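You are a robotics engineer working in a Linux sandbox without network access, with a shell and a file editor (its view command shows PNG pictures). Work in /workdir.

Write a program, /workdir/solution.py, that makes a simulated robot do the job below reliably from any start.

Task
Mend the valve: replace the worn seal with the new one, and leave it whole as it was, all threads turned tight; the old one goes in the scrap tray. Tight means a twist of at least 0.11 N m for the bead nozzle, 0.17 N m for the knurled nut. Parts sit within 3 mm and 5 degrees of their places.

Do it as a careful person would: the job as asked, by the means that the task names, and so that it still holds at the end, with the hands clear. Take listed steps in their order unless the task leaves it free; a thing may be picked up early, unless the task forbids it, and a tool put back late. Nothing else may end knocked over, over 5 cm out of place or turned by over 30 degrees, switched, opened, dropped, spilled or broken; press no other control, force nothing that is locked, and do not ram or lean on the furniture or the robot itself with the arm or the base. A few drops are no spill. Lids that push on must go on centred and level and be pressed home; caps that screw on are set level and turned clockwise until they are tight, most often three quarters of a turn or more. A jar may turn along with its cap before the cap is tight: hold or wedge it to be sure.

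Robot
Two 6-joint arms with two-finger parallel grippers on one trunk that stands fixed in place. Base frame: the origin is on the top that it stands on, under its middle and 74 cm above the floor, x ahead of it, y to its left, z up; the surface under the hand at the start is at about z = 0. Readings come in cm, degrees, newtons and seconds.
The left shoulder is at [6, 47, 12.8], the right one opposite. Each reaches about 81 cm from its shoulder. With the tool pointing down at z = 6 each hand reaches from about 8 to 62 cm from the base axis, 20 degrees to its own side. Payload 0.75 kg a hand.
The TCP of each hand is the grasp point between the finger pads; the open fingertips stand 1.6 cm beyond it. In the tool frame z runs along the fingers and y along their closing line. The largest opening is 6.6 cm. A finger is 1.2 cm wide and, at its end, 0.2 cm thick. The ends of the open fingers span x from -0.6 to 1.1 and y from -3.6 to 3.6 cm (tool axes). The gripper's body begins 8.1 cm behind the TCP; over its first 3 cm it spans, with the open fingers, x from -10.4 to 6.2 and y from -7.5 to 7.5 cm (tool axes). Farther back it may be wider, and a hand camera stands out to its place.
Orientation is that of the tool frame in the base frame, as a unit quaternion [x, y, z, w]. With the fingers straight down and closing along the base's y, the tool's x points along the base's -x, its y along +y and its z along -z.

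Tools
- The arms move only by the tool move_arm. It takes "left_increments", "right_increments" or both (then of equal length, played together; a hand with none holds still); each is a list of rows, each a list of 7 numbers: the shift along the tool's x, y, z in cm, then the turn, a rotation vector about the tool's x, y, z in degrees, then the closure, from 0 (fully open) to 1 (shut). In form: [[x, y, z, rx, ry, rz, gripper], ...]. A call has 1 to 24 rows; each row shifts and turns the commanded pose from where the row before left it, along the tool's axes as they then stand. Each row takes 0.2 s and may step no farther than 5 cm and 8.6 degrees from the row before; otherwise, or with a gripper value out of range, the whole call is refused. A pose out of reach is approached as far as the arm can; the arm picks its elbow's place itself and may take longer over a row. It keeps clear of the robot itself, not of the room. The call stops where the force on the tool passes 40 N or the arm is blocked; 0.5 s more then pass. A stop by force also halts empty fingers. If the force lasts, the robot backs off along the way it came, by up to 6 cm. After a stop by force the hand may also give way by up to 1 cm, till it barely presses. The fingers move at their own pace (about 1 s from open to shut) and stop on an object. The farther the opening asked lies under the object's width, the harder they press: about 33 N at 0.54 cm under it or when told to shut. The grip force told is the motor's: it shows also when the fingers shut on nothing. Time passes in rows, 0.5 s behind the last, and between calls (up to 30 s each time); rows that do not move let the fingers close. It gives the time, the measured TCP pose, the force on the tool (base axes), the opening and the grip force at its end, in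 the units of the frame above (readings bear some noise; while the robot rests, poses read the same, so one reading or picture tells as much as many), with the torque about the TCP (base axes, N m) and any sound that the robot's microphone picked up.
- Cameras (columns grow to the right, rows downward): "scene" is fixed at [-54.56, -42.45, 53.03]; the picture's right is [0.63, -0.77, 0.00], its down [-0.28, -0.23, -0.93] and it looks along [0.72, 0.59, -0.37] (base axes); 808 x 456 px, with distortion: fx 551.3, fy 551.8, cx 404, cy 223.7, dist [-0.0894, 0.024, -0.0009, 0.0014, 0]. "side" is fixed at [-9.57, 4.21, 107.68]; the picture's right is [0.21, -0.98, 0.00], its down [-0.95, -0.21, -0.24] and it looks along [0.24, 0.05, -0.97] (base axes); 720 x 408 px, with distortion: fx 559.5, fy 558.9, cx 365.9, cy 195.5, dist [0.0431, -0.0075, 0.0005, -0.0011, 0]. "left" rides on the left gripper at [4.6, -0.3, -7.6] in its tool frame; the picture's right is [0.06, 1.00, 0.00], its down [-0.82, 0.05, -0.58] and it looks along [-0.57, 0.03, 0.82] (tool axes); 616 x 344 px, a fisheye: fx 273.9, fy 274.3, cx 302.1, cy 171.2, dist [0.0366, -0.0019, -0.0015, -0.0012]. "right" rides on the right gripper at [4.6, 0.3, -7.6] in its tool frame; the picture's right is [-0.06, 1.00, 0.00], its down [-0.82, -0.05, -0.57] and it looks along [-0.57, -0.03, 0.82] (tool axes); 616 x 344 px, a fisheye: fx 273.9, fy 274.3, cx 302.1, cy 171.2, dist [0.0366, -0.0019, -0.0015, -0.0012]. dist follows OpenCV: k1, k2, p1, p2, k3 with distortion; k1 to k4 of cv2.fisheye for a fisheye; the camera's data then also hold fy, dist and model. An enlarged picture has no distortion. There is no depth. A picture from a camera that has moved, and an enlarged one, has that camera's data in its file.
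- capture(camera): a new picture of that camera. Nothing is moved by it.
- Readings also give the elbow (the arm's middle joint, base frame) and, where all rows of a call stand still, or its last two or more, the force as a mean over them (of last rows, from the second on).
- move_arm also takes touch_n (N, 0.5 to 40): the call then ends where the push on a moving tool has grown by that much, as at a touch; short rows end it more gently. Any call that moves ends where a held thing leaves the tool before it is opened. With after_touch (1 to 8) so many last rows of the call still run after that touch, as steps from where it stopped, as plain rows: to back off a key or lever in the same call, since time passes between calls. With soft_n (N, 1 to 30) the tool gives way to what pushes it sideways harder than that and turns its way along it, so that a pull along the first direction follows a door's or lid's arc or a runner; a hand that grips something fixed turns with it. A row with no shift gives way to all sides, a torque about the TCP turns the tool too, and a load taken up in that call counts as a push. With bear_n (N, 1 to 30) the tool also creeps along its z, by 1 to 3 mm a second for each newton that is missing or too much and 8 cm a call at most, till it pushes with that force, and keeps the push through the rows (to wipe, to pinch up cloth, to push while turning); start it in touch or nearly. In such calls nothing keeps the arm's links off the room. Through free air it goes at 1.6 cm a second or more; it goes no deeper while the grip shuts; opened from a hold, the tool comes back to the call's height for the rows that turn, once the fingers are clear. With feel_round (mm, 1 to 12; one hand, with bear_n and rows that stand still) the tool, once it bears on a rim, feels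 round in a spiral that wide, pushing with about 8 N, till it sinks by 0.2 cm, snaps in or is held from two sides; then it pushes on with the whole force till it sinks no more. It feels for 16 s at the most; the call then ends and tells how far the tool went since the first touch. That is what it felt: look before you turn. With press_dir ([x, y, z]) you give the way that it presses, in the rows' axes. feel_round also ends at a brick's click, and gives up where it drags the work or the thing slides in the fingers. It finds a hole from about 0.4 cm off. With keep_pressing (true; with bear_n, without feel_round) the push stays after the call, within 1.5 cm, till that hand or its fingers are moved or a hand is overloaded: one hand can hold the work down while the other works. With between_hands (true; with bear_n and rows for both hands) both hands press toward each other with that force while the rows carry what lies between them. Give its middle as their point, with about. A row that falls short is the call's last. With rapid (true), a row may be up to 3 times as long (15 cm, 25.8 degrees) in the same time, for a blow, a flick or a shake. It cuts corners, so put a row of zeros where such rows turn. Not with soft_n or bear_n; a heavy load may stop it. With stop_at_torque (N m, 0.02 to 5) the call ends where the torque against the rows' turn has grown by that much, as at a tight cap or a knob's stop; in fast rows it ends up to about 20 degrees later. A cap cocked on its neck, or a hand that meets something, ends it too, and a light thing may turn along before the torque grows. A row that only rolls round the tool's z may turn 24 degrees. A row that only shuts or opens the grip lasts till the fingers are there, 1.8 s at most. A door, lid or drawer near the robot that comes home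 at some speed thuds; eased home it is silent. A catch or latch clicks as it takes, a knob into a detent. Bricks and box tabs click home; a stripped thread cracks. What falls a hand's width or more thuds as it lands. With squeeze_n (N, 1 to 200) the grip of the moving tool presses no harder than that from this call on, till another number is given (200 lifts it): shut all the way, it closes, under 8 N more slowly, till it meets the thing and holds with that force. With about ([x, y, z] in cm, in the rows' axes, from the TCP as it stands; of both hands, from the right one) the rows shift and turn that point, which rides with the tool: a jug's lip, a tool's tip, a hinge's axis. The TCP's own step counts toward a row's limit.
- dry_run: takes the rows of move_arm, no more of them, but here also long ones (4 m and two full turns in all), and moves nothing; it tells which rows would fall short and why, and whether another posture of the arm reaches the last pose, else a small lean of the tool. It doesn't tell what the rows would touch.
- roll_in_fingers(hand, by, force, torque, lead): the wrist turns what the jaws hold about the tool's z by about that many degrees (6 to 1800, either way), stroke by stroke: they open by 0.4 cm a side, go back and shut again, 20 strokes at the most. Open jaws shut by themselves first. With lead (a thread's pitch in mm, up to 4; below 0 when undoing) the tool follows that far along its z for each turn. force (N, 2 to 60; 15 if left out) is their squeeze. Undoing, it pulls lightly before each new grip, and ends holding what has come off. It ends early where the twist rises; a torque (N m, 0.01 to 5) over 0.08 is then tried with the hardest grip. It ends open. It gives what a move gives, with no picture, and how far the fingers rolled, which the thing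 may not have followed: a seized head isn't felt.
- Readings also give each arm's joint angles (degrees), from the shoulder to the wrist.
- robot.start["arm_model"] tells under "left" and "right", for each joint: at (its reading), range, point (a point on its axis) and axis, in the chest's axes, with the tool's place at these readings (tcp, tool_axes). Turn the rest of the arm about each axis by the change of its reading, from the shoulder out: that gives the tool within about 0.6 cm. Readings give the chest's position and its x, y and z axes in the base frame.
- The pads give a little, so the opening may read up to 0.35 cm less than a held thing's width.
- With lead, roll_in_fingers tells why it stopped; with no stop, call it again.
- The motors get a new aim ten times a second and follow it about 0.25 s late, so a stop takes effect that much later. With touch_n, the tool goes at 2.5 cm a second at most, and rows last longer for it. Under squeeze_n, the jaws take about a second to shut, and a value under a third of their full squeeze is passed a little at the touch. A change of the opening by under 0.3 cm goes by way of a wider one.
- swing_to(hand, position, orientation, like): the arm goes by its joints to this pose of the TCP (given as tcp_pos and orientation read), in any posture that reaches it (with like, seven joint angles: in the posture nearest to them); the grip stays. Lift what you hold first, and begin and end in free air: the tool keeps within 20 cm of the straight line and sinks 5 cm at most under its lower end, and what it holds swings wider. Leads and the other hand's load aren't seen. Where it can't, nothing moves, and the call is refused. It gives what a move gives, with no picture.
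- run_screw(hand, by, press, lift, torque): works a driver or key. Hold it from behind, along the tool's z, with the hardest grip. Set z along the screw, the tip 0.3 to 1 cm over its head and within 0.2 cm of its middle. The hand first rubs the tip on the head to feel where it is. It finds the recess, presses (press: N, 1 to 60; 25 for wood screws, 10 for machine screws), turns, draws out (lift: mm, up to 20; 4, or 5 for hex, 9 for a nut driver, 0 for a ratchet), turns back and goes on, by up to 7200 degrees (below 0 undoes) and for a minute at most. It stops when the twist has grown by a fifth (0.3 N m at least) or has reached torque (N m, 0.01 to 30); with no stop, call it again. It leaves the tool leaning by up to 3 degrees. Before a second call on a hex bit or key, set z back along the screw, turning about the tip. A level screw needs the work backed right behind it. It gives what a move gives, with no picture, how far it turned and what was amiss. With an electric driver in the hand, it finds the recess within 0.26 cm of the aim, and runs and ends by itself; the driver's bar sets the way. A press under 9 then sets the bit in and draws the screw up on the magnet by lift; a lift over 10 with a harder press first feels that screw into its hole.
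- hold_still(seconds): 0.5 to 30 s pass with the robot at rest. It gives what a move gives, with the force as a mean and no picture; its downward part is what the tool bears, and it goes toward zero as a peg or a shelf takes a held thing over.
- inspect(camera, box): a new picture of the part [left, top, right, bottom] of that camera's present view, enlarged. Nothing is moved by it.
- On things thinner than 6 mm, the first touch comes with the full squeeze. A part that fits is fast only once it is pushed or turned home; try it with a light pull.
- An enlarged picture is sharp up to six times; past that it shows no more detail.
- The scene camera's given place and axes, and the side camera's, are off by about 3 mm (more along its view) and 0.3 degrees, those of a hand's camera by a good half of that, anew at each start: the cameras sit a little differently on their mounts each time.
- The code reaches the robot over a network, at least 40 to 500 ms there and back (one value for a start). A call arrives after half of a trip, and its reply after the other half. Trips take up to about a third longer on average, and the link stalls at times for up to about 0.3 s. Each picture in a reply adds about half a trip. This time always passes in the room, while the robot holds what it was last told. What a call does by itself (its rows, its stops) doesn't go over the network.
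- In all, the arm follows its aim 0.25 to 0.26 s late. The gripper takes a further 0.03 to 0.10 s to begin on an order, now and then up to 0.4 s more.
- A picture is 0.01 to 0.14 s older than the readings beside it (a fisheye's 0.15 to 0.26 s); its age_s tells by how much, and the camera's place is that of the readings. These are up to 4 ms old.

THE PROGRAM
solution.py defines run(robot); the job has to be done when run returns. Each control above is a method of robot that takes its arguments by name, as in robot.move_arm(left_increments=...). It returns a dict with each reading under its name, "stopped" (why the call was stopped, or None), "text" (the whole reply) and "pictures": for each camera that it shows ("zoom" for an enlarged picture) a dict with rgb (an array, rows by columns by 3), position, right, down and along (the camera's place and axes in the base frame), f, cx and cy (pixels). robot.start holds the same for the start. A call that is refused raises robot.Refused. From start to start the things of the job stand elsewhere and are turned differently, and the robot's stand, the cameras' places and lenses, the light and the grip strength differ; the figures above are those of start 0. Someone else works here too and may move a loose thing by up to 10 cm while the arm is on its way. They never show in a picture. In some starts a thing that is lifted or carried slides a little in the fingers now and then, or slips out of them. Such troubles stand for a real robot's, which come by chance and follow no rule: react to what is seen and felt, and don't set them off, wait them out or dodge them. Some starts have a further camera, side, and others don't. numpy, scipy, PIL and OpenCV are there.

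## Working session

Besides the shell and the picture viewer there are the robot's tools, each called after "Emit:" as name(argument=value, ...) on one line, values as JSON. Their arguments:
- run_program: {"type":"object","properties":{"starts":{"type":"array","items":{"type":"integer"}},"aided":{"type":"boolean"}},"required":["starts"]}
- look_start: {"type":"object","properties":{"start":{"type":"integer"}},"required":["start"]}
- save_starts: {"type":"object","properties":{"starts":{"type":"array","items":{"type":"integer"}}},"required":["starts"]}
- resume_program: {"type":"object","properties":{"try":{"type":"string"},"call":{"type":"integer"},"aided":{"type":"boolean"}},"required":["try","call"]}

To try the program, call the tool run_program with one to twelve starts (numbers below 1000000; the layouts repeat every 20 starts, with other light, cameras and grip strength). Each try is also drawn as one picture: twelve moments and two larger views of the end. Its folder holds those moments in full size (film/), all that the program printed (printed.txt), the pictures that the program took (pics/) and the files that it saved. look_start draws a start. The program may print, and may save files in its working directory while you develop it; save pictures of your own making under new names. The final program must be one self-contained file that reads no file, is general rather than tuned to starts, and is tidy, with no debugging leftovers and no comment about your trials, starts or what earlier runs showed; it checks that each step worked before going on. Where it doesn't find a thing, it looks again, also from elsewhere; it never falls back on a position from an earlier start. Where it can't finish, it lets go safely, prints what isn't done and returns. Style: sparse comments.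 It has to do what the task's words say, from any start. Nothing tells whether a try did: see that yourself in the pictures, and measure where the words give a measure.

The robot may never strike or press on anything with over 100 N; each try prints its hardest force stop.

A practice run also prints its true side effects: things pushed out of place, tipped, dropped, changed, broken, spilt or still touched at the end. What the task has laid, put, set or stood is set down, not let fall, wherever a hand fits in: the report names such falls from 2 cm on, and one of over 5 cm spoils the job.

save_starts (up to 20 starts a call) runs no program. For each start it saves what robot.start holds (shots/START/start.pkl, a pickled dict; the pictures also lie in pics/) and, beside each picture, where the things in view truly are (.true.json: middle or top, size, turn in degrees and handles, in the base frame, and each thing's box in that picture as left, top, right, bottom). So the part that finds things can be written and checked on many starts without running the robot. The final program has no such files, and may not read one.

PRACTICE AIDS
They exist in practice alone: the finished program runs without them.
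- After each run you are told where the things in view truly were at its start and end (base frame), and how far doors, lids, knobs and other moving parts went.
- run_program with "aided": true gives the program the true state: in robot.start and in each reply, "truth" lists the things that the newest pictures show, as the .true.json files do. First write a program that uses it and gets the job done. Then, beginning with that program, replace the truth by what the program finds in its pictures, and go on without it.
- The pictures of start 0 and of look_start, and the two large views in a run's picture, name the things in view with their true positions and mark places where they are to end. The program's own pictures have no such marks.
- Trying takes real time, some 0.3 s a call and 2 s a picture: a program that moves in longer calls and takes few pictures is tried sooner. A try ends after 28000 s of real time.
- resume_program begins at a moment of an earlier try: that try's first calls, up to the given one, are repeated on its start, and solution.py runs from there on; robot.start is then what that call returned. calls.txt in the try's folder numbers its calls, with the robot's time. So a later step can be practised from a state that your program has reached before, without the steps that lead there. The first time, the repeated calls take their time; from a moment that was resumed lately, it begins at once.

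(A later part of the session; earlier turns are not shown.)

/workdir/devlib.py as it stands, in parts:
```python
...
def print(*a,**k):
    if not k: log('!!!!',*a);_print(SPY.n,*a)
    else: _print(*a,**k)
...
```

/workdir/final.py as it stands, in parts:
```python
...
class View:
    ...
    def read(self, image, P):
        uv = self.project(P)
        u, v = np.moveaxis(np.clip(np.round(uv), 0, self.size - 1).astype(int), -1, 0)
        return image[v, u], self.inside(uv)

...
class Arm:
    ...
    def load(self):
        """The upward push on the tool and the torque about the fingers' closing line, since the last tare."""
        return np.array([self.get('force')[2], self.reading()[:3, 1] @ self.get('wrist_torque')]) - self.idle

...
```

```bash
cd /workdir && cat src/b_vis.py; cat devlib.py dev.py lg.sh
```

```text
# ---------------------------------------------------------------- pictures

def ramp(x, zero, one):
    return np.clip((x - zero) / (one - zero), 0, 1)


# Colours by log red/green, log blue/green and log brightness, each less the table's.
TINTS = {
    'table': lambda r, b, l: ramp(np.hypot(r, b), .11, .06),
    'blue': lambda r, b, l: ramp(b - r, .15, .4),
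    'red': lambda r, b, l: ramp(r, .45, .7),
    'green': lambda r, b, l: ramp(-r - b, .5, .9),
    'teal': lambda r, b, l: ramp(np.hypot(r - .02, b + .13), .1, .05),
    'paper': lambda r, b, l: ramp(l, .15, .35) * ramp(r - b, 0, .08),
    'steel': lambda r, b, l: ramp(r - b, .1, .2) * ramp(r - b, .5, .42) * ramp(l, -.9, -.6),
    'black': lambda r, b, l: ramp(r - b, .1, .2) * ramp(r - b, .5, .42) * ramp(l, .2, 0),
    'brown': lambda r, b, l: ramp(r, .17, .23) * ramp(r, .6, .5) * ramp(r + b, -.17, -.11) * ramp(b, -.15, -.2),
    'brass': lambda r, b, l: ramp(r, .08, .15) * ramp(r + b, -.06, -.14),
}


BENCH = grid(range(8, 45, 2), range(-38, 40, 2), [0])


def camera_pose(picture):
    T = pose(*picture['position'])
    T[:3, :3] = Rotation.from_matrix(np.array([picture[k] for k in ('right', 'down', 'along')]).T).as_matrix()
    return T


class View:
    """A picture with its camera's pose, and the (shape, pose) pairs that hide a part of it."""

    def __init__(self, picture, camera, screens=()):
        self.camera, self.screens = camera, list(screens)
        self.f, self.centre = picture['f'], np.array([picture['cx'], picture['cy']])
        rgb = picture['rgb'].astype(np.float32)
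        if picture.get('dist') is not None:
            K = np.array([[self.f, 0, self.centre[0]], [0, self.f, self.centre[1]], [0, 0, 1]])
            rgb = cv2.undistort(rgb, K, np.array(picture['dist'], float))
        self.size = np.array(rgb.shape[1::-1])
        r, g, b = np.moveaxis(np.log(cv2.GaussianBlur(rgb, (0, 0), 1.) + 4), 2, 0)
        self.colour = np.dstack([r - g, b - g, g])
        self.grey = cv2.GaussianBlur(np.sqrt(rgb + 8), (0, 0), .8)
        self.table = self.ridges = self.tool = self.joints = None

    def correct(self, motion):
        """Move the camera so that what seemed displaced by this motion is in its place."""
        back = inv(motion)
        self.camera, self.tool = back @ self.camera, back @ self.tool
        self.screens = [(shape, back @ T) for shape, T in self.screens]

    def project(self, P):
        Q = apply(inv(self.camera), P)
        return Q[..., :2] / np.maximum(Q[..., 2:], .05) * self.f + self.centre

    def rays(self, uv):
        return np.c_[(uv - self.centre) / self.f, np.ones(len(uv))]

    def onto(self, uv, z):
        rays = self.rays(uv) @ self.camera[:3, :3].T
        return self.camera[:3, 3] + rays * (z - self.camera[2, 3]) / np.minimum(rays[:, 2:], -.05)

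    def inside(self, uv):
        return ((uv > 3) & (uv < self.size - 4)).all(-1)

    def read(self, image, P):
        uv = self.project(P)
        u, v = np.moveaxis(np.clip(np.round(uv), 0, self.size - 1).astype(int), -1, 0)
        return image[v, u], self.inside(uv)

    def open_to(self, P, others=()):
        free = self.inside(self.project(P))
        for shape, T in [*self.screens, *others]:
            U = inv(T)
            free[free] = ~shape.hides(apply(U, self.camera[:3, 3]), apply(U, P[free]))
        return free

    def sample_table(self, P, known=None):
        """Take the table's colour from the points P, most of which lie bare."""
        colours = self.read(self.colour, P[self.open_to(P)])[0]
        if known is None:
            blueness = colours[:, 1] - colours[:, 0]
            self.table = np.median(colours[blueness >= np.median(blueness)], 0)
        else:
            alike = colours[np.linalg.norm(colours[:, :2] - known[:2], axis=1) < .08]
            self.table = np.median(alike, 0) if len(alike) > 10 else known

    def tint(self, name):
        return TINTS[name](*np.moveaxis(self.colour - self.table, 2, 0)).astype(np.float32)

    def mask(self, things, grow=0):
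        image = np.zeros(self.size[::-1], np.uint8)
        for shape, T in things:
            for solid in shape.solids:
                P = apply(T, np.vstack([solid.corners, solid.edges(np.array([0, 0, 99.]), 2.)[:, :3]]))
                P = P[apply(inv(self.camera), P)[:, 2] > .5]
                if len(P) > 2:
                    cv2.fillConvexPoly(image, cv2.convexHull(np.round(self.project(P)).astype(np.int32)), 1)
        return cv2.dilate(image, np.ones((2 * grow + 1,) * 2, np.uint8)) > 0

    def patches(self, tint, known):
        """Masks of the patches of this colour that neither the hand nor the known things account for."""
        coloured, covered = self.tint(tint) > .5, self.mask(self.screens, 2)
        strange = coloured & ~covered
        solids = [(Shape([solid]), T) for shape, T in known for solid in shape.solids]
        for solid in sorted(solids, key=lambda s: -apply(s[1], s[0].corners)[:, 2].max()):
            own = self.mask([solid]) & ~covered
            covered |= own
            if coloured[own].sum() > .3 * own.sum():
                strange &= cv2.dilate(own.astype(np.uint8), np.ones((9, 9), np.uint8)) == 0
        labels = cv2.connectedComponents(cv2.medianBlur(strange.astype(np.uint8), 3))[1]
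        return [labels == label + 1 for label in np.flatnonzero(np.bincount(labels.ravel())[1:] > 20)]

    def outline(self, things, others=()):
        """The visible points of the things' edges, with their directions."""
        found = []
        for shape, T in things:
            eye = apply(inv(T), self.camera[:3, 3])
            E = shape.edges(eye, np.clip(7 * np.linalg.norm(eye - shape.middle) / self.f, .12, 1.))
            found.append(np.c_[apply(T, E[:, :3]), E[:, 3:] @ T[:3, :3].T])
        E = np.vstack(found)
        return E[self.open_to(E[:, :3], [*things, *others])]

    def seek(self, things, pivot, nudges, others=()):
        """Which of these motions about the pivot puts the things' edges on the picture's, and how well."""
        if self.ridges is None:
            gx, gy = (cv2.Sobel(self.grey, cv2.CV_32F, *d) / 8 for d in ((1, 0), (0, 1)))
            full = np.sqrt((gx ** 2 + gy ** 2).sum(2))
            self.ridges = np.array([cv2.GaussianBlur(
                (np.linalg.norm(gx * np.cos(a) + gy * np.sin(a), axis=2) / (full + 1e-3)) ** 8 * full / (full + .3),
                (0, 0), 2.) for a in np.arange(8) * np.pi / 8])
        E = self.outline(things, others)
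        if len(E) < 10:
            return np.eye(4), 0.
        E = E[::len(E) // 300 + 1]
        motions = np.tile(np.eye(4), (len(nudges), 1, 1))
        motions[:, :3, :3] = Rotation.from_rotvec(nudges[:, 3:], degrees=True).as_matrix()
        motions[:, :3, 3] = nudges[:, :3]
        motions = pivot @ motions @ inv(pivot)
        scores = []
        for some in np.array_split(motions, len(motions) // 500 + 1):
            uv, ahead = (self.project(P @ some[:, :3, :3].transpose(0, 2, 1) + some[:, None, :3, 3])
                         for P in (E[:, :3], E[:, :3] + .01 * E[:, 3:]))
            d = ahead - uv
            way = np.round(np.arctan2(d[..., 0], -d[..., 1]) * 8 / np.pi).astype(int) % 8
            u, v = np.moveaxis(np.clip(np.round(uv), 0, self.size - 1).astype(int), -1, 0)
            scores.append((self.ridges[way, v, u] * self.inside(uv)).mean(1))
        scores = np.concatenate(scores)
        return motions[scores.argmax()], scores.max()

    def snap(self, uv, normals, width):
        """How far the nearest edge lies along each normal, and how sure that is."""
        d = np.arange(-np.ceil(2.5 * width + 2), 2.5 * width + 3, .5)
        X = uv[:, None] + normals[:, None] * d[:, None]
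        along = normals[:, None, ::-1] * (-1, 1)
        shade = sum(cv2.remap(self.grey, (X + k * along).astype(np.float32), None, cv2.INTER_LINEAR,
                              borderMode=cv2.BORDER_REPLICATE) for k in (-1.5, 0, 1.5)) / 3
        G = np.linalg.norm(shade[:, 2:] - shade[:, :-2], axis=2)
        before, here, after = G[:, :-2], G[:, 1:-1], G[:, 2:]
        peak = (here > before) & (here >= after) & (here > .12)
        d = d[2:-2] + peak * .25 * (before - after) / np.minimum(before - 2 * here + after, -1e-6)
        weight = peak * here / (here + .5) * np.exp(-.5 * (d / width) ** 2)
        total = weight.sum(1)
        return (weight * d).sum(1) / (total + 1e-9), total / (total + .15)

    def fit(self, things, pivot, play, start=np.eye(4), others=(), widths=(4, 3, 2, 1.5, 1, 1)):
        """The motion that lays the things' edges on the picture's, and the share of them that is found.

        play tells how large the motion may be, along and about the pivot's axes.
        """
        motion = lambda x: pivot @ pose(*x) @ inv(pivot)
        x, stiff = vector(inv(pivot) @ start @ pivot), 1 / np.square(play)
        for width in widths:
            M = motion(x)
            E = self.outline([(shape, M @ T) for shape, T in things], others)
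            if len(E) < 10:
                return M, 0.
            P, ahead = apply(inv(M), E[:, :3]), apply(inv(M), E[:, :3] + .01 * E[:, 3:])
            for _ in range(2):
                uv = self.project(apply(motion(x), P))
                normals = (self.project(apply(motion(x), ahead)) - uv)[:, ::-1] * (-1, 1)
                normals /= np.linalg.norm(normals, axis=1)[:, None] + 1e-12
                miss, sure = self.snap(uv, normals, width)
                J = np.array([((self.project(apply(motion(x + d), P)) - uv) * normals).sum(1) / 1e-3
                              for d in np.eye(6) * 1e-3])
                W = J * sure / (1 + width ** 2)
                x = x + np.linalg.solve(W @ J.T + np.diag(stiff), W @ miss - stiff * x)
        return motion(x), sure.mean()

    def fingertips(self, width):
        """The point midway between the open fingertips in the camera's frame, judged by their gap."""
        P = apply(self.tool, grid(np.arange(0, .7, .1), (-width / 2, width / 2), [1.6]))
        expected = self.project(P)
        seen = expected.copy()
        for reach in (5, 3, 1.5):
            miss = self.snap(seen, np.tile([1., 0], (len(P), 1)), reach)[0]
            seen[:, 0] += np.tile(np.median(miss.reshape(-1, 2), 0), len(P) // 2)
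        gap, gap_seen = ((uv[1::2, 0] - uv[::2, 0]).mean() for uv in (expected, seen))
        return self.rays(seen).mean(0) * apply(inv(self.camera), P)[:, 2].mean() * gap / gap_seen

    def share(self, tint, shape, T, others=()):
        """How much of the area within a shape's visible edges has its colour."""
        uv = np.round(self.project(self.outline([(shape, T)], others)[:, :3])).astype(np.int32)
        area = cv2.fillConvexPoly(np.zeros(self.size[::-1], np.uint8), cv2.convexHull(uv), 1) > 0
        area &= ~self.mask(self.screens)
        return self.tint(tint)[area].mean() if area.sum() > 30 else 0.

    def overlap(self, shape, T, others=()):
        """How well a shape's silhouette matches what stands out from the table there, from 0 to 1."""
        area, seen = self.mask([(shape, T)]), ~self.mask(self.screens)
        rim = self.mask([(shape, T)], int(np.sqrt(area.sum()) / 5)) & ~self.mask(others) & ~area
        filled = 1 - self.tint('table')
        return filled[area & seen].sum() / (filled[rim & seen].sum() + (area & seen).sum() + 1)

    def ring_shades(self, T, radii):
        """Colours along circles about T's z axis."""
        P = np.array([circle(0, 0, 0, 1, .13)[:, :3] * r for r in radii])
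        return cv2.remap(self.grey, self.project(apply(T, P)).astype(np.float32), None, cv2.INTER_LINEAR)

    def agreement(self, tint, P, places):
        """For each (x, y, yaw), how much the points P of a thing standing there have a colour."""
        c, s = np.cos(np.radians(places[:, 2:])), np.sin(np.radians(places[:, 2:]))
        Q = np.stack([places[:, :1] + c * P[:, 0] - s * P[:, 1], places[:, 1:2] + s * P[:, 0] + c * P[:, 1],
                      0 * c + P[:, 2]], -1)
        value, inside = self.read(self.tint(tint), Q)
        return (value * inside).mean(1)


def valve_score(view, places):
    plate = grid((-1.2, 1.2), (-5, -3, -1.8, 1.8, 3, 5), (11, 12))
    body = grid((-2, 0, 2), (-2, 0, 2), (2, 3.5))
    base = grid((-4.2, 4.2), (-6, -3, 3, 6), (1,))
    return (view.agreement('blue', plate, places) * (.15 + view.agreement('red', body, places))
            * (.15 + view.agreement('teal', base, places)))


def leaflet_score(view, places):
    slope = lambda heights, ys: np.array([(z * .53, y, z) for z, y in grid(heights, ys)])
    face = np.vstack([slope((.7, 4, 9, 14, 19, 25), (-20, -14, -7, 0, 7, 14, 20)), slope((.7,), range(-17, 18, 7))])
    around = np.vstack([grid((-.8,), range(-20, 21, 5), (0,)), slope((1, 5, 10, 15), (-22, 22))])
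    return view.agreement('paper', face, places) - .6 * view.agreement('paper', around, places)


def best_place(views, score, places, steps):
    """The (x, y, yaw) that suits the pictures best, refined from a grid of these steps."""
    for scale in (.5, .2, 0):
        scores = sum(score(view, places) for view in views)
        best = places[scores.argmax()]
        places = best + scale * grid(*[spread(3, 1)] * 3) * steps
    return best, scores.max()
CFG=dict(stop=99,verbose=True);exec(open('/workdir/cfg.py').read())
class Spy:
    def __init__(s,robot): s.robot=robot;s.start=robot.start;s.Refused=robot.Refused;s.n=0;s.clock=robot.start['clock'];s.truth={};s.last=robot.start
    def __getattr__(s,name):
        def f(**k):
            r=getattr(s.robot,name)(**k);s.n+=1;s.clock=r.get('clock',s.clock)
            if 'truth' in r: s.truth=r['truth']
            s.last=r
            if name=='inspect' or name=='capture': s.pic=list(r['pictures'].values())[0]
            if r.get('stopped'): log('STOP',r['stopped'][:150])
            for l in r['text'].split('\n'):
                if any(w in l for w in('thud','crack','click','sound','heard','short')): log('TEXT',l[:200])
            return r
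        return f
SPY=JOB=None;NP=[0]
LOG=open('log.txt','w')
def log(*a): print('%4d %6.1f'%(SPY.n,SPY.clock),*a,flush=True,file=LOG)
_print=print
def print(*a,**k):
    if not k: log('!!!!',*a);_print(SPY.n,*a)
    else: _print(*a,**k)
def brief(T): return 'p%s t%s y%.1f'%(T[:3,3],np.degrees(T[:2,2]*np.sign(T[2,2])).round(1),heading(T))
def truth_of(name):
    name={'new seal':'seal'}.get(name,name);V=JOB.V
    return [((np.array(t['centre'])-V).round(2).tolist(),t['yaw']+90,t['tilt']) for t in SPY.truth if t['name']==name and 'centre' in t] if V is not None else []
def overlay(view,things,tag,others=()):
    im=(255*(view.rgb/255.)**.8).astype(np.uint8)
    if things:
        for u,w in view.project(view.outline(things,others)[:,:3]).round().astype(int): im[max(w-1,0):w+1,max(u-1,0):u+1]=(255,255,0)
    cv2.putText(im,'%d %s'%(SPY.n,tag),(5,20),0,.6,(255,0,0),2)
    cv2.imwrite('o%04d_%s.jpg'%(SPY.n,tag.split()[0]),im[...,::-1],[1,88])
def wrapm(cls,name,after=None,before=None):
    f=getattr(cls,name)
    def g(self,*a,**k):
        st=before(self,*a,**k) if before else None
        r=f(self,*a,**k)
        if after: after(self,r,st,*a,**k)
        return r
    setattr(cls,name,g)
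def _vi(self,r,st,picture,*a,**k): self.rgb=picture['rgb'];self.meta={k:v for k,v in picture.items() if k!='rgb'};self.q=[]
wrapm(View,'__init__',_vi)
wrapm(View,'fit',lambda s,r,st,*a,**k:s.q.append(round(float(r[1]),2)))
wrapm(View,'share',lambda s,r,st,*a,**k:s.q.append('sh%.2f'%r))
def _look(arm,view,st,*a,**k):
    pickle.dump(dict(jpg=cv2.imencode('.jpg',view.rgb,[1,97])[1],meta=view.meta,camera=view.camera,tool=view.tool,joints=view.joints,side=arm.side,width=arm.get('gripper_width'),held=arm.held and arm.held.name,grasp=arm.grasp,table=view.table,truth=SPY.truth,V=JOB.V,poses=[t.pose for t in JOB.things],frame=arm.frame),open('v%04d.pkl'%SPY.n,'wb'))
wrapm(Arm,'look',_look)
def _sight(s,r,cam,view,*a,**k):
    log('sight',s.arm.side,r,view.q,'corr',vector(pose(z=-11)@cam@inv(view.camera)@pose(z=11)),'left',vector(pose(z=-11)@inv(s.arm.frame)@s.arm.place(view.joints+s.arm.learnt[:6])@s.arm.lens@pose(*s.arm.learnt[6:12])@inv(view.camera)@pose(z=11)));overlay(view,s.valve(),'sight');view.q=[]
wrapm(Bench,'sight',_sight,lambda s,view,*a,**k:view.camera)
def _spot(s,r,st,view,thing,T,*a,**k):
    T=T[0];log('spot',thing.name,r,view.q if len(view.q)<3 else max(q for q in view.q if not isinstance(q,str)),brief(thing.pose)+' tilt %.0f'%tilt(thing.pose) if r else '','exp',T[:3,3],'TRUE',truth_of(thing.name));overlay(view,[(thing.shape,thing.pose if r else T)],'spot %s %s'%(thing.name,r),s.placed(thing));view.q=[]
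wrapm(Bench,'spot',_spot)
wrapm(Bench,'right_way_round',lambda s,r,st,view,T:log('  way round: flipped',r is not T))
def _meas(s,r,g0,view,*a,**k):
    a=s.arm;T=view.tool@a.grasp;P=pose(.3,0,.8)
    log('measure',a.held.name,r,view.q,'slid',vector(inv(P)@a.grasp@inv(g0)@P),'g',a.grasp[:3,3],'slant %.1f'%a.slant(),brief(T),'TRUE',truth_of(a.held.name));v=view.screens;view.screens=v[:1];overlay(view,v[1:],'measure %s'%r);view.screens=v;view.q=[]
wrapm(Bench,'measure',_meas,lambda s,*a,**k:s.arm.grasp)
def _hints(s,r,st,view,thing): log('hints',thing.name,[T[:3,3] for T in r[:4]]);overlay(view,[(thing.shape,T) for T in r[:4]],'hints '+thing.name)
wrapm(Bench,'hints',_hints)
wrapm(Bench,'find_leaflet',lambda s,r,st,view:(log('leaflet',s.leaflet.pose is not None and (s.leaflet.pose@pose(9.65))[:2,3],s.leaflet.pose is not None and heading(s.leaflet.pose),truth_of('leaflet')),overlay(view,[(LEAFLET,s.leaflet.pose)] if s.leaflet.pose is not None else [],'leaflet')))
wrapm(Bench,'calibrate',lambda s,r,st:log('calib',s.arm.side,s.arm.learnt,s.arm.frame[:2,3],apply(s.arm.lens,s.arm.tips)[:,2]-1.6))
wrapm(Bench,'travel',lambda s,r,st,goal,*a:log('travel',s.arm.side,brief(goal),'miss',offset(s.arm.tool(),s.arm.eased(goal)),'calls',SPY.n-st),lambda s,*a:SPY.n)
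def state(a):
    T=a.tool();return brief(T@a.grasp if a.held else T),'load',a.load(),'F',a.get('force'),'Mz',a.twist(),'w',a.get('gripper_width'),a.get('grip_force')
if CFG['verbose']: wrapm(Arm,'advance',lambda s,r,st,*a:log('   adv',*state(s)))
for n in('lower','lift','wiggle','grip'): wrapm(Arm,n,lambda s,r,st,*a,n=n,**k:log(' ',n,r,*state(s)))
def _send(s,r,st,rows,**k):
    if len(rows) and abs(np.array(rows)[:,:5]).max()==0 and abs(np.array(rows)[:,5]).max()>0: log('   roll',brief(s.tool()),'Mz',s.twist(),'F',s.get('force'),'w',s.get('gripper_width'),s.get('grip_force'))
wrapm(Arm,'send',_send)
for n in('take','move','recover','screw_down','put','pull_off','withdraw','push_home','unscrew','screw_on','tighten','search','rest'):
    wrapm(Job,n,None,lambda s,*a,n=n,**k:log('>>',n,*[getattr(x,'name',getattr(x,'side','')) for x in a]))
def dump(job):
    ix=lambda t:job.things.index(t)
    enc=lambda v:('T',ix(v)) if isinstance(v,Thing) else ('A',job.arms.index(v)) if isinstance(v,Arm) else ('V',v)
    return dict(arm=enc(job.arm),V=job.V,fix=[T for _,T in job.fixtures],things=[{k:enc(v) for k,v in vars(t).items() if k in('pose','last')} for t in job.things],
        arms=[{k:enc(v) for k,v in vars(a).items() if k not in('robot','reply')} for a in job.arms])
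def load(job,d):
    dec=lambda e:job.things[e[1]] if e[0]=='T' else job.arms[e[1]] if e[0]=='A' else e[1]
    job.arm=dec(d['arm']);job.V=d['V'];job.fixtures=list(zip((STAND,POLE,FOOT,FOOT),d['fix']))
    for o,s in zip(job.things+job.arms,d['things']+d['arms']):
        for k,v in s.items(): setattr(o,k,dec(v))
def run(robot):
    global SPY,JOB
    first=0;ck=None;t0=time.time()
    if 'arm_model' not in robot.start or robot.start['clock']>1:
        ck=pickle.load(open(CFG['resume'],'rb'));robot.start.setdefault('arm_model',ck['model']);robot.start['pictures']={c:None for c in ck['cams']}
    if CFG.get('noside',lambda s:False)(robot.start): robot.start['pictures'].pop('side',None)
    SPY=Spy(robot);JOB=job=Job(SPY);job.V=None
    for t in robot.start.get('truth',[]):
        if t['name']=='nozzle plate': job.V=np.array([*t['centre'][:2],0])
    if ck: load(job,ck['job']);first=ck['step'];SPY.n=ck['n']
    log('begin',time.strftime('%X'),job.V,list(robot.start['pictures']))
    try:
        for i,(name,step) in enumerate(job.steps()):
            if i>=first and CFG.get('hook'): CFG['hook'](job,i)
            if i<first: continue
            pickle.dump(dict(job=dump(job),step=i,n=SPY.n,model=robot.start['arm_model'],cams=list(robot.start['pictures'])),open('ck%02d_call%d.pkl'%(i,SPY.n),'wb'))
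            if i>=CFG['stop']: break
            log('==== step',i,name,'real %.0f cpu %.0f'%(time.time()-t0,time.process_time()))
            if not job.attempt(step,CFG.get('tries',4)): raise Trouble('gave up: '+name)
        else: job.attempt(functools.partial(job.rest,job.arm),2)
        log('DONE',time.strftime('%X'));print('done, real %.0f'%(time.time()-t0))
    except Exception as e:
        print('step',i,repr(e),'real %.0f'%(time.time()-t0));traceback.print_exc(file=LOG);log('FAILED',time.strftime('%X'))
RNG=np.random.default_rng()
def _drop(phase):
    def f(job,*a,**k):
        arm=job.arm;key=(arm.held.name,phase);D=CFG.get('drops',[])
        if key in D:
            D.remove(key)
            if phase=='off' and not arm.held.long: arm.shift(np.r_[RNG.normal(0,CFG.get('spread',1.2),2),0,0,0,0])
            if phase=='on' and not arm.held.long:
                arm.through([arm.aim@pose(ry=RNG.choice([-1,1])*RNG.uniform(22,35))])
            w=arm.get('gripper_width');part=arm.release();arm.grip(w+1.5);log('TESTDROP',key)
            raise Trouble('test drop')
    return f
wrapm(Job,'park',None,_drop('off'));wrapm(Job,'push_home',None,_drop('on'))


# ================================================================ development only
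import os, pickle, time, traceback, glob
np.set_printoptions(suppress=True, linewidth=250, precision=2)
exec(open('/workdir/devlib.py').read())
#!/bin/sh
# lg.sh run from to [all]
if [ "$4" = all ]; then P='^$'; else P='   roll\|   adv'; fi
grep -v "$P" runs/$1/log.txt | awk -v a=$2 -v b=$3 '$1+0>=a && $1+0<=b' | sed 's/  */ /g; s/\[ /[/g; s/ \]/]/g; s/ left \[.*//' | cut -c1-${W:-200}
```

```bash
cd /workdir && ls runs/031_start10/ck* ; head -1 runs/031_start*/log.txt | grep begin; W=230 ./lg.sh 031_start10 620 720 all | head -120
```

```text
runs/031_start10/ck00_call0.pkl
runs/031_start10/ck01_call20.pkl
runs/031_start10/ck02_call50.pkl
runs/031_start10/ck03_call114.pkl
runs/031_start10/ck04_call185.pkl
runs/031_start10/ck05_call226.pkl
runs/031_start10/ck06_call266.pkl
runs/031_start10/ck07_call319.pkl
runs/031_start10/ck08_call364.pkl
runs/031_start10/ck09_call364.pkl
runs/031_start10/ck10_call420.pkl
runs/031_start10/ck11_call494.pkl
runs/031_start10/ck12_call545.pkl
runs/031_start10/ck13_call606.pkl
   0    0.0 begin 21:32:19 [ 26. -10.   0.] ['scene', 'right', 'left']
   0    0.0 begin 21:33:02 [36. -5.  0.] ['scene', 'right', 'left', 'side']
   0    0.0 begin 21:33:47 [26. -5.  0.] ['scene', 'right', 'left']
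   0    0.0 begin 21:33:36 [31.  0.  0.] ['scene', 'right', 'left']
   0    0.0 begin 21:33:46 [26. -5.  0.] ['scene', 'right', 'left']
   0    0.0 begin 21:32:19 [ 31. -10.   0.] ['scene', 'right', 'left']
   0    0.0 begin 21:32:19 [ 31. -10.   0.] ['scene', 'right', 'left', 'side']
   0    0.0 begin 21:33:01 [26.  5.  0.] ['scene', 'right', 'left', 'side']
   0    0.0 begin 21:33:41 [ 31. -10.   0.] ['scene', 'right', 'left']
   0    0.0 begin 21:33:01 [26. -5.  0.] ['scene', 'right', 'left']
   0    0.0 begin 21:32:18 [26.  5.  0.] ['scene', 'right', 'left']
   0    0.0 begin 21:32:55 [26. -5.  0.] ['scene', 'right', 'left', 'side']
 621 1074.6 spot knurled nut True [0.73, 'sh0.73'] p[-4.67 -14.98 -0.05] t[0. -0.] y120.0 tilt 0 exp [-4.68 -14.98 -0.06] TRUE [([-4.7, -15.0, 1.0], 23.0, 0), ([-10.6, -9.2, 1.0], -44.0, 0)]
 622 1077.0 adv p[-4.89 -14.73 4.35] t[0. -0.1] y119.9 load [0.2 0.01] F [0.3, 0.5, 2.3] Mz -0.02 w 3.67 0.1
 623 1078.3 adv p[-5.02 -14.72 3.53] t[0. -0.1] y119.9 load [-0.4 -0.01] F [1.7, 0.3, 1.7] Mz -0.07 w 3.67 0.0
 624 1079.8 adv p[-4.98 -14.68 2.83] t[-0. 0.1] y120.0 load [0.1 -0.03] F [0.1, 0.2, 2.2] Mz -0.04 w 3.67 0.1
 625 1081.2 adv p[-4.94 -14.63 2.2] t[-0. -0.1] y120.0 load [0. 0.02] F [0.3, 0.2, 2.1] Mz -0.05 w 3.67 0.1
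 626 1082.3 adv p[-4.82 -14.67 1.94] t[-0. -0.1] y120.0 load [0.5 -0.03] F [0.1, -0.2, 2.6] Mz -0.04 w 3.67 0.0
 626 1082.3 lower True p[-4.82 -14.67 1.94] t[-0. -0.1] y120.0 load [0. 0.] F [0.1, -0.2, 2.6] Mz -0.04 w 3.67 0.0
 627 1083.8 grip None p[-4.76 -14.73 1.9] t[0.1 -0.1] y120.1 load [2.3 0.09] F [1.3, 1.9, 4.9] Mz 0.01 w 2.35 33.1
 628 1085.3 adv p[-4.83 -15.13 1.43] t[0.5 0.4] y119.9 load [-8.7 -0.12] F [0.1, -0.6, -3.8] Mz 0.01 w 2.35 33.3
 629 1086.7 adv p[-4.84 -15.12 3.52] t[0.5 0.5] y120.1 load [-8. -0.14] F [-0.3, -0.3, -3.1] Mz 0.01 w 2.35 32.8
 629 1086.7 lift True p[-4.84 -15.12 3.52] t[0.5 0.5] y120.1 load [-8. -0.14] F [-0.3, -0.3, -3.1] Mz 0.01 w 2.35 32.8
 629 1086.7 >> push_home 
 635 1097.3 travel right p[-0. 4.86 18.2] t[-0. -0.1] y90.0 miss [0.01 0.03 -0.14 0.1 -0.14 -0.02] calls 6
 637 1098.6 measure knurled nut True [0.73, 0.73] slid [0.09 -0.03 0.08 -0.24 -0.14 0.] g [0.35 -0.02 2.02] slant -0.0 p[0.01 4.73 16.06] t[-2.6 -4.4] y89.9 TRUE [([0.0, 4.6, 17.2], -8.0, 5), ([-10.6, -9.2, 1.0], -44.0, 0)]
 637 1098.6 sight right True [0.78] corr [-0.02 -0.02 -0.01 -0. 0.07 -0.04]
 638 1102.7 adv p[0.11 4.69 15.56] t[-2.4 -4.3] y89.9 load [-1. -0.08] F [5.8, 9.3, 1.1] Mz 0.0 w 2.35 33.4
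 639 1104.8 adv p[0.04 4.49 15.43] t[-2.2 -3.7] y90.0 load [-6.1 -0.28] F [-4.2, -7.0, -4.0] Mz -0.01 w 2.35 33.6
 640 1106.3 adv p[0.11 4.7 15.52] t[-2.6 -4.3] y89.8 load [-0.9 -0.] F [0.9, 1.1, 1.2] Mz -0.01 w 2.35 33.2
 641 1107.7 adv p[0.11 4.66 14.94] t[-2.6 -3.5] y89.8 load [-2.6 -0.17] F [-2.5, -5.1, -0.5] Mz 0.01 w 2.35 33.2
 642 1109.0 adv p[0.05 4.7 14.38] t[-2.1 -3.] y89.7 load [-4.3 -0.12] F [-2.8, -4.4, -2.2] Mz -0.01 w 2.35 33.0
 643 1110.3 adv p[0.01 4.71 13.88] t[-1.6 -2.4] y89.8 load [-6. -0.21] F [-5.6, -8.9, -3.9] Mz 0.01 w 2.35 32.8
 644 1111.6 adv p[0.09 4.77 13.81] t[-1.7 -2.6] y89.8 load [-1.4 -0.02] F [-0.3, -0.7, 0.7] Mz 0.0 w 2.35 32.9
 645 1112.7 adv p[0.02 4.72 13.41] t[-1.2 -1.9] y89.8 load [-5.1 -0.18] F [-5.0, -7.6, -3.0] Mz 0.0 w 2.35 33.1
 645 1112.7 lower True p[0.02 4.72 13.41] t[-1.2 -1.9] y89.8 load [-4.2 -0.18] F [-5.0, -7.6, -3.0] Mz 0.0 w 2.35 33.1
 646 1114.0 adv p[0.03 4.72 13.41] t[-1.3 -2.] y89.8 load [-3.5 -0.18] F [-1.9, -3.6, -2.3] Mz 0.0 w 2.35 33.0
 647 1115.3 adv p[-0.01 4.7 13.06] t[-1.2 -1.7] y89.8 load [1.6 0.03] F [3.5, 4.7, 2.8] Mz -0.06 w 2.35 32.3
 648 1116.6 adv p[0.16 4.68 12.44] t[-1.3 -1.8] y89.7 load [4.7 -0.02] F [6.2, 9.9, 5.9] Mz 0.0 w 2.35 33.3
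 648 1116.6 lower False p[0.16 4.68 12.44] t[-1.3 -1.8] y89.7 load [4.7 -0.02] F [6.2, 9.9, 5.9] Mz 0.0 w 2.35 33.3
 649 1117.9 grip None p[-0.06 4.83 14.53] t[-1.2 -1.5] y89.9 load [-3.6 -0.21] F [-3.0, -5.8, -2.4] Mz 0.03 w 3.66 0.1
 650 1119.2 adv p[-0.04 4.91 16.6] t[-1.4 -1.8] y90.0 load [-1. -0.] F [-5.0, -7.5, -3.4] Mz 0.04 w 3.66 0.1
 651 1120.8 adv p[-0.03 5.05 18.28] t[-1.8 -2.4] y90.0 load [2.1 0.] F [-0.4, -1.6, -0.3] Mz -0.03 w 3.66 0.0
 652 1122.2 TEXT right hand out of reach, approached as far as the arm can: row 2 (row 2: the arm is stretched; short by 0.9 cm and 1.0 degrees)
 652 1122.2 !!!! Trouble: the right arm was stopped.
 652 1122.2 >> recover
 653 1123.4 grip None p[-0.07 5.07 19.27] t[-2.4 -3.6] y89.8 load [4.3 -0.02] F [-0.6, -0.1, 1.9] Mz -0.01 w 4.95 0.0
 654 1124.8 adv p[-0.07 5.09 19.73] t[-2.7 -4.1] y89.9 load [-3.5 0.04] F [0.4, 0.1, -1.6] Mz -0.01 w 4.95 0.0
 654 1124.8 lift True p[-0.07 5.09 19.73] t[-2.7 -4.1] y89.9 load [-3.5 0.04] F [0.4, 0.1, -1.6] Mz -0.01 w 4.95 0.0
 654 1124.8 >> screw_on knurled nut
 671 1145.8 STOP stopped in row 2 (right hand): the arm was blocked; the commanded pose is now the measured one
 671 1145.8 !!!! Trouble: the right arm was stopped.
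 671 1145.8 >> recover
 672 1147.5 grip None p[-0.1 4.69 18.88] t[-1.7 -2.9] y90.4 load [-0.8 0.14] F [1.0, 1.9, 1.1] Mz -0.01 w 6.26 0.0
 673 1148.7 adv p[-0. 4.81 18.92] t[-1.8 -2.9] y90.5 load [-4.9 0.03] F [-1.7, -1.5, -3.8] Mz 0.0 w 6.26 0.0
 674 1150.0 adv p[-0.07 4.78 20.11] t[-2.4 -4.1] y90.3 load [-3.8 0.09] F [0.4, 0.7, -2.7] Mz -0.03 w 6.26 0.1
 674 1150.0 lift True p[-0.07 4.78 20.11] t[-2.4 -4.1] y90.3 load [-3.8 0.09] F [0.4, 0.7, -2.7] Mz -0.03 w 6.26 0.1
 674 1150.0 >> screw_on knurled nut
 680 1157.4 travel right p[0. 4.6 19.] t[-0. -0.] y90.0 miss [-0.03 -0.03 0.55 -1.34 0.72 0.1] calls 6
 682 1158.8 spot knurled nut True [0.78, 'sh0.77'] p[-0.07 4.63 12.45] t[0. -0.1] y-0.0 tilt 0 exp [0. 4.6 12.] TRUE [([0.0, 4.6, 13.6], -9.0, 0), ([-10.6, -9.2, 1.0], -44.0, 0)]
 682 1158.8 >> screw_down knurled nut
 683 1161.4 grip None p[-0.05 4.53 19.41] t[-2.2 -3.] y90.0 load [8.2 -0.15] F [8.3, 13.0, 9.3] Mz 0.0 w 3.7 0.1
 697 1179.8 STOP stopped in row 2 (right hand): the arm was blocked; the commanded pose is now the measured one
 697 1179.8 !!!! Trouble: the right arm was stopped.
 697 1179.8 >> recover
 698 1182.5 grip None p[0.19 4.71 21.39] t[-3.7 -5.7] y137.9 load [-1.4 -0.08] F [1.3, 1.0, -0.3] Mz 0.01 w 4.96 0.0
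 698 1182.5 lift True p[0.19 4.71 21.39] t[-3.7 -5.7] y137.9 load [0. 0.] F [1.3, 1.0, -0.3] Mz 0.01 w 4.96 0.0
 698 1182.5 >> screw_on knurled nut
 698 1182.5 >> screw_down knurled nut
 699 1184.1 grip None p[0.11 4.58 22.1] t[-4.1 -6.3] y137.9 load [2.4 0.01] F [0.3, 2.2, 2.1] Mz -0.03 w 3.68 0.0
 700 1185.3 TEXT right hand out of reach, approached as far as the arm can: row 1 (row 1: joint 3 at its end (1 is at the shoulder); short by 0.8 cm and 0.0 degrees)
 700 1185.3 !!!! Trouble: the right arm was stopped.
 700 1185.3 >> recover
 701 1186.5 grip None p[0.18 4.71 22.01] t[-4.3 -6.5] y137.8 load [1.5 0.06] F [-0.2, 0.3, 1.2] Mz 0.02 w 4.96 0.0
 701 1186.5 lift True p[0.18 4.71 22.01] t[-4.3 -6.5] y137.8 load [0. 0.] F [-0.2, 0.3, 1.2] Mz 0.02 w 4.96 0.0
 701 1186.5 >> screw_on knurled nut
 701 1186.5 >> screw_down knurled nut
 702 1187.9 grip None p[0.18 4.66 21.38] t[-4. -5.8] y137.7 load [8.2 -0.06] F [8.8, 11.9, 9.4] Mz 0.04 w 3.66 0.0
 703 1189.0 TEXT right hand out of reach, approached as far as the arm can: row 1 (row 1: joint 3 at its end (1 is at the shoulder); short by 0.5 cm and 2.0 degrees)
 703 1189.0 !!!! Trouble: the right arm was stopped.
 703 1189.0 >> recover
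 704 1190.3 grip None p[0.19 4.78 21.35] t[-3.9 -6.] y138.1 load [2.6 0.04] F [3.6, 5.9, 3.8] Mz -0.07 w 4.95 0.1
 704 1190.3 lift True p[0.19 4.78 21.35] t[-3.9 -6.] y138.1 load [0. 0.] F [3.6, 5.9, 3.8] Mz -0.07 w 4.95 0.1
 704 1190.3 >> screw_on knurled nut
 704 1190.3 >> screw_down knurled nut
 705 1191.6 grip None p[0.22 4.76 21.35] t[-4.1 -6.] y138.1 load [5.4 -0.09] F [6.7, 11.9, 9.2] Mz 0.03 w 3.69 0.0
 706 1192.8 TEXT right hand out of reach, approached as far as the arm can: row 1 (row 1: joint 3 at its end (1 is at the shoulder); short by 1.1 cm and 2.0 degrees)
 706 1192.8 !!!! Trouble: the right arm was stopped.
 706 1192.8 >> recover
 707 1194.1 grip None p[0.36 4.97 21.82] t[-4.8 -7.2] y138.0 load [2. -0.07] F [6.6, 10.6, 5.8] Mz 0.01 w 4.95 0.1
 707 1194.1 lift True p[0.36 4.97 21.82] t[-4.8 -7.2] y138.0 load [0. 0.] F [6.6, 10.6, 5.8] Mz 0.01 w 4.95 0.1
 707 1194.1 >> screw_on knurled nut
 707 1194.1 >> screw_down knurled nut
 708 1195.4 grip None p[0.36 4.96 21.85] t[-4.8 -7.2] y138.0 load [-1. 0.04] F [5.6, 8.3, 4.8] Mz 0.01 w 3.71 0.1
 708 1195.4 !!!! Trouble: the right arm has no free way.
 708 1195.4 >> recover
 709 1212.3 grip None p[0.45 4.97 22.07] t[-5.1 -7.5] y137.9 load [-5.8 -0.02] F [1.2, 3.5, 0.0] Mz 0.01 w 4.96 0.1
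 709 1212.3 lift True p[0.45 4.97 22.07] t[-5.1 -7.5] y137.9 load [0. 0.] F [1.2, 3.5, 0.0] Mz 0.01 w 4.96 0.1
 709 1212.3 >> screw_on knurled nut
 709 1212.3 >> screw_down knurled nut
 710 1213.6 grip None p[0.45 4.96 22.09] t[-5.1 -7.5] y138.4 load [2.4 -0.02] F [4.3, 6.2, 2.4] Mz 0.04 w 3.66 0.1
 710 1213.6 !!!! Trouble: the right arm has no free way.
 710 1213.6 >> recover
 711 1231.7 grip None p[0.4 5.02 22.57] t[-5.3 -8.1] y138.4 load [1.2 0.04] F [0.3, 0.4, 1.2] Mz 0.0 w 4.98 0.1
 711 1231.7 lift True p[0.4 5.02 22.57] t[-5.3 -8.1] y138.4 load [0. -0.] F [0.3, 0.4, 1.2] Mz 0.0 w 4.98 0.1
 711 1231.7 !!!! step 13 Trouble('gave up: screw on the knurled nut') real 1813
 711 1231.7 FAILED 22:03:15
```

```bash
cd /workdir && ls runs/031_start10 | grep -v '^o[0-9]\|^v[0-9]\|^ck' ; sed -n '645,702p' runs/031_start10/calls.txt | cut -c1-330
```

```text
calls.txt
film
film.png
log.txt
pics
printed.txt
solution.py
645 1112.7 s move_arm
646 1114.0 s move_arm
647 1115.3 s move_arm
648 1116.6 s move_arm
649 1117.9 s move_arm
650 1119.2 s move_arm
651 1120.8 s move_arm
652 1122.2 s move_arm
653 1123.4 s move_arm
654 1124.8 s move_arm
655 1126.3 s move_arm
656 1127.4 s move_arm
657 1128.5 s move_arm
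658 1129.6 s move_arm
659 1130.7 s move_arm
660 1131.8 s move_arm
661 1133.2 s move_arm
662 1134.8 s move_arm
663 1136.1 s move_arm
664 1137.2 s move_arm
665 1138.3 s move_arm
666 1139.5 s move_arm
667 1140.6 s move_arm
668 1141.7 s move_arm
669 1142.8 s move_arm
670 1144.1 s move_arm
671 1145.8 s move_arm
672 1147.5 s move_arm
673 1148.7 s move_arm
674 1150.0 s move_arm
675 1151.6 s move_arm
676 1152.7 s move_arm
677 1153.8 s move_arm
678 1154.9 s move_arm
679 1156.1 s move_arm
680 1157.4 s move_arm
681 1158.8 s hold_still
682 1159.1 s inspect
683 1161.4 s move_arm
684 1163.2 s move_arm
685 1164.3 s move_arm
686 1165.4 s move_arm
687 1166.5 s move_arm
688 1167.6 s move_arm
689 1170.2 s move_arm
690 1171.3 s move_arm
691 1172.4 s move_arm
692 1173.5 s move_arm
693 1174.6 s move_arm
694 1175.7 s move_arm
695 1176.8 s move_arm
696 1178.0 s move_arm
697 1179.8 s move_arm
698 1182.5 s move_arm
699 1184.1 s move_arm
700 1185.3 s move_arm
701 1186.5 s move_arm
702 1187.9 s move_arm
```

```bash
cd /workdir && python3 - <<'E'
import pickle,numpy as np
np.set_printoptions(suppress=True,precision=2,linewidth=200)
exec(open('final.py').read())
ck=pickle.load(open('runs/031_start10/ck13_call606.pkl','rb'))
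print(ck['model']['right'])
a=ck['job']['arms'][0]
print(a['learnt'][1], a['frame'][1])
for n in (637,682):
    v=pickle.load(open('runs/031_start10/v%04d.pkl'%n,'rb'));print(v['joints'])
E
grep -h "out of reach" runs/0[23]*/log.txt | cut -c1-220 | tail -30
```

```text
{'at': [60.06, 15.59, 0.0, 51.17, 0.03, 114.11, 59.78], 'range': [[-175.0, 175.0], [-104.0, 70.0], [0.0, 0.0], [2.0, 178.0], [-175.0, 175.0], [-105.0, 126.0], [-175.0, 175.0]], 'point': [[6.0, -47.0, -4.8], [6.0, -47.0, 0.0], [6.0, -47.0, 0.0], [12.88, -35.04, 27.3], [22.06, -19.12, 35.19], [26.64, -11.16, 39.14], [26.56, -11.29, 28.67]], 'axis': [[0.0, 0.0, 1.0], [-0.8666, 0.499, 0.0], [0.0, 0.0, 0.0], [-0.8666, 0.499, 0.0], [0.4585, 0.7963, 0.3946], [-0.8667, 0.4989, 0.0005], [-0.008, -0.0129, -0.9999]], 'slides': [False, False, False, False, False, False, False], 'tcp': [26.49, -11.41, 19.17], 'tool_axes': [[-1.0, -0.0043, 0.0073], [-0.0044, 0.9999, -0.0128], [-0.0072, -0.0129, -0.9999]]}
[-0.23 -0.06 -0.14  1.37 -0.9   1.49 -0.06  0.05 -0.25 -0.02  0.07  0.07 -0.02 -0.31  0.16] [[ 1.   -0.    0.   36.07]
 [ 0.    1.    0.   -4.76]
 [ 0.    0.    1.    0.  ]
 [ 0.    0.    0.    1.  ]]
[ 57.82  43.71  31.82  -1.39 100.33 -34.1 ]
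[ 57.79  48.7   19.35  -1.56 109.16 -34.37]
 107  204.3 TEXT right hand out of reach, approached as far as the arm can: row 2 (row 2: joint 6 at its end (1 is at the shoulder); short by 1.0 cm and 1.0 degrees)
 108  205.4 TEXT right hand out of reach, approached as far as the arm can: row 2 (row 2: joint 6 at its end (1 is at the shoulder); short by 0.9 cm and 1.0 degrees)
 109  206.4 TEXT right hand out of reach, approached as far as the arm can: row 2 (row 2: joint 6 at its end (1 is at the shoulder); short by 0.8 cm and 1.0 degrees)
 110  207.4 TEXT right hand out of reach, approached as far as the arm can: row 2 (row 2: joint 6 at its end (1 is at the shoulder); short by 0.6 cm and 1.0 degrees)
 111  208.3 TEXT right hand out of reach, approached as far as the arm can: row 1 (row 1: joint 6 at its end (1 is at the shoulder); short by 0.6 cm and 1.0 degrees)
 112  209.1 TEXT right hand out of reach, approached as far as the arm can: row 1 (row 1: joint 6 at its end (1 is at the shoulder); short by 0.5 cm and 1.0 degrees)
 113  210.0 TEXT right hand out of reach, approached as far as the arm can: row 1 (row 1: joint 6 at its end (1 is at the shoulder); short by 0.4 cm and 1.0 degrees)
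 114  210.8 TEXT right hand out of reach, approached as far as the arm can: row 1 (row 1: joint 6 at its end (1 is at the shoulder); short by 0.4 cm and 1.0 degrees)
 115  211.7 TEXT right hand out of reach, approached as far as the arm can: row 1 (row 1: joint 6 at its end (1 is at the shoulder); short by 0.4 cm and 2.0 degrees)
 123  227.8 TEXT right hand out of reach, approached as far as the arm can: row 3 (row 3: joint 5 at its end (1 is at the shoulder); short by 2.0 cm and 4.0 degrees)
 126  230.9 TEXT right hand out of reach, approached as far as the arm can: row 1 (row 1: joint 5 at its end (1 is at the shoulder); short by 2.1 cm and 4.0 degrees)
 129  234.0 TEXT right hand out of reach, approached as far as the arm can: row 1 (row 1: joint 5 at its end (1 is at the shoulder); short by 2.1 cm and 3.0 degrees)
 146  305.1 TEXT right hand out of reach, approached as far as the arm can: row 2 (row 2: joint 5 at its end (1 is at the shoulder); short by 0.8 cm and 0.0 degrees)
 148  307.5 TEXT right hand out of reach, approached as far as the arm can: row 2 (row 2: joint 5 at its end (1 is at the shoulder); short by 1.0 cm and 0.0 degrees)
1038 1585.2 TEXT left hand out of reach, approached as far as the arm can: row 2 (row 2: the arm would meet the robot's body; short by 0.3 cm and 0.0 degrees)
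1039 1586.1 TEXT left hand out of reach, approached as far as the arm can: row 1 (row 1: the arm would meet the robot's body; short by 0.5 cm and 0.0 degrees)
1040 1587.0 TEXT left hand out of reach, approached as far as the arm can: row 1 (row 1: the arm would meet the robot's body; short by 0.4 cm and 0.0 degrees)
1041 1587.9 TEXT left hand out of reach, approached as far as the arm can: row 1 (row 1: the arm would meet the robot's body; short by 0.5 cm and 0.0 degrees)
1042 1588.8 TEXT left hand out of reach, approached as far as the arm can: row 1 (row 1: the arm would meet the robot's body; short by 0.4 cm and 0.0 degrees)
1043 1589.7 TEXT left hand out of reach, approached as far as the arm can: row 1 (row 1: the arm would meet the robot's body; short by 0.4 cm and 0.0 degrees)
1044 1590.6 TEXT left hand out of reach, approached as far as the arm can: row 1 (row 1: the arm would meet the robot's body; short by 0.4 cm and 0.0 degrees)
1045 1591.5 TEXT left hand out of reach, approached as far as the arm can: row 1 (row 1: the arm would meet the robot's body; short by 0.4 cm and 0.0 degrees)
1046 1592.4 TEXT left hand out of reach, approached as far as the arm can: row 1 (row 1: the arm would meet the robot's body; short by 0.4 cm and 0.0 degrees)
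1047 1593.3 TEXT left hand out of reach, approached as far as the arm can: row 1 (row 1: the arm would meet the robot's body; short by 0.4 cm and 0.0 degrees)
1048 1594.2 TEXT left hand out of reach, approached as far as the arm can: row 1 (row 1: the arm would meet the robot's body; short by 0.3 cm and 0.0 degrees)
1049 1595.1 TEXT left hand out of reach, approached as far as the arm can: row 1 (row 1: the arm would meet the robot's body; short by 0.3 cm and 0.0 degrees)
 652 1122.2 TEXT right hand out of reach, approached as far as the arm can: row 2 (row 2: the arm is stretched; short by 0.9 cm and 1.0 degrees)
 700 1185.3 TEXT right hand out of reach, approached as far as the arm can: row 1 (row 1: joint 3 at its end (1 is at the shoulder); short by 0.8 cm and 0.0 degrees)
 703 1189.0 TEXT right hand out of reach, approached as far as the arm can: row 1 (row 1: joint 3 at its end (1 is at the shoulder); short by 0.5 cm and 2.0 degrees)
 706 1192.8 TEXT right hand out of reach, approached as far as the arm can: row 1 (row 1: joint 3 at its end (1 is at the shoulder); short by 1.1 cm and 2.0 degrees)
```

```bash
cd /workdir && grep -n '!!!!\|==== step' runs/031_start4/log.txt | cut -c1-120 | sed -n 1,60p
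```

```text
2:   0    0.0 ==== step 0 find the valve real 0 cpu 1
16:  20   33.8 ==== step 1 find the new seal and the tray real 88 cpu 16
43:  51   96.3 ==== step 2 take off the knurled nut real 246 cpu 39
109: 118  249.3 ==== step 3 take off the knurled nut real 444 cpu 49
176: 185  402.2 ==== step 4 take off the nozzle plate real 630 cpu 57
220: 226  460.7 ==== step 5 take off the needle seat real 720 cpu 64
264: 268  517.7 ==== step 6 take off the valve housing real 804 cpu 70
317: 317  588.8 ==== step 7 take off the worn seal real 910 cpu 78
366: 362  653.0 ==== step 8 lay out the parts real 998 cpu 85
407: 398  707.6 ==== step 9 fit the new seal real 1075 cpu 94
464: 454  792.1 ==== step 10 fit the valve housing real 1190 cpu 105
525: 515  873.9 ==== step 11 fit the needle seat real 1297 cpu 113
743: 730 1224.4 !!!! Trouble: the needle seat does not go in.
858: 838 1386.7 ==== step 12 fit the nozzle plate real 2204 cpu 189
906: 887 1454.3 ==== step 13 screw on the knurled nut real 2340 cpu 198
1025:1015 1677.4 ==== step 14 screw on the knurled nut real 2700 cpu 216
1155:1151 1904.3 ==== step 15 tighten the bead nozzle real 3058 cpu 235
1182:1175 1941.2 ==== step 16 scrap the worn seal real 3113 cpu 238
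1223:1220 2015.2 !!!! done, real 3237
```

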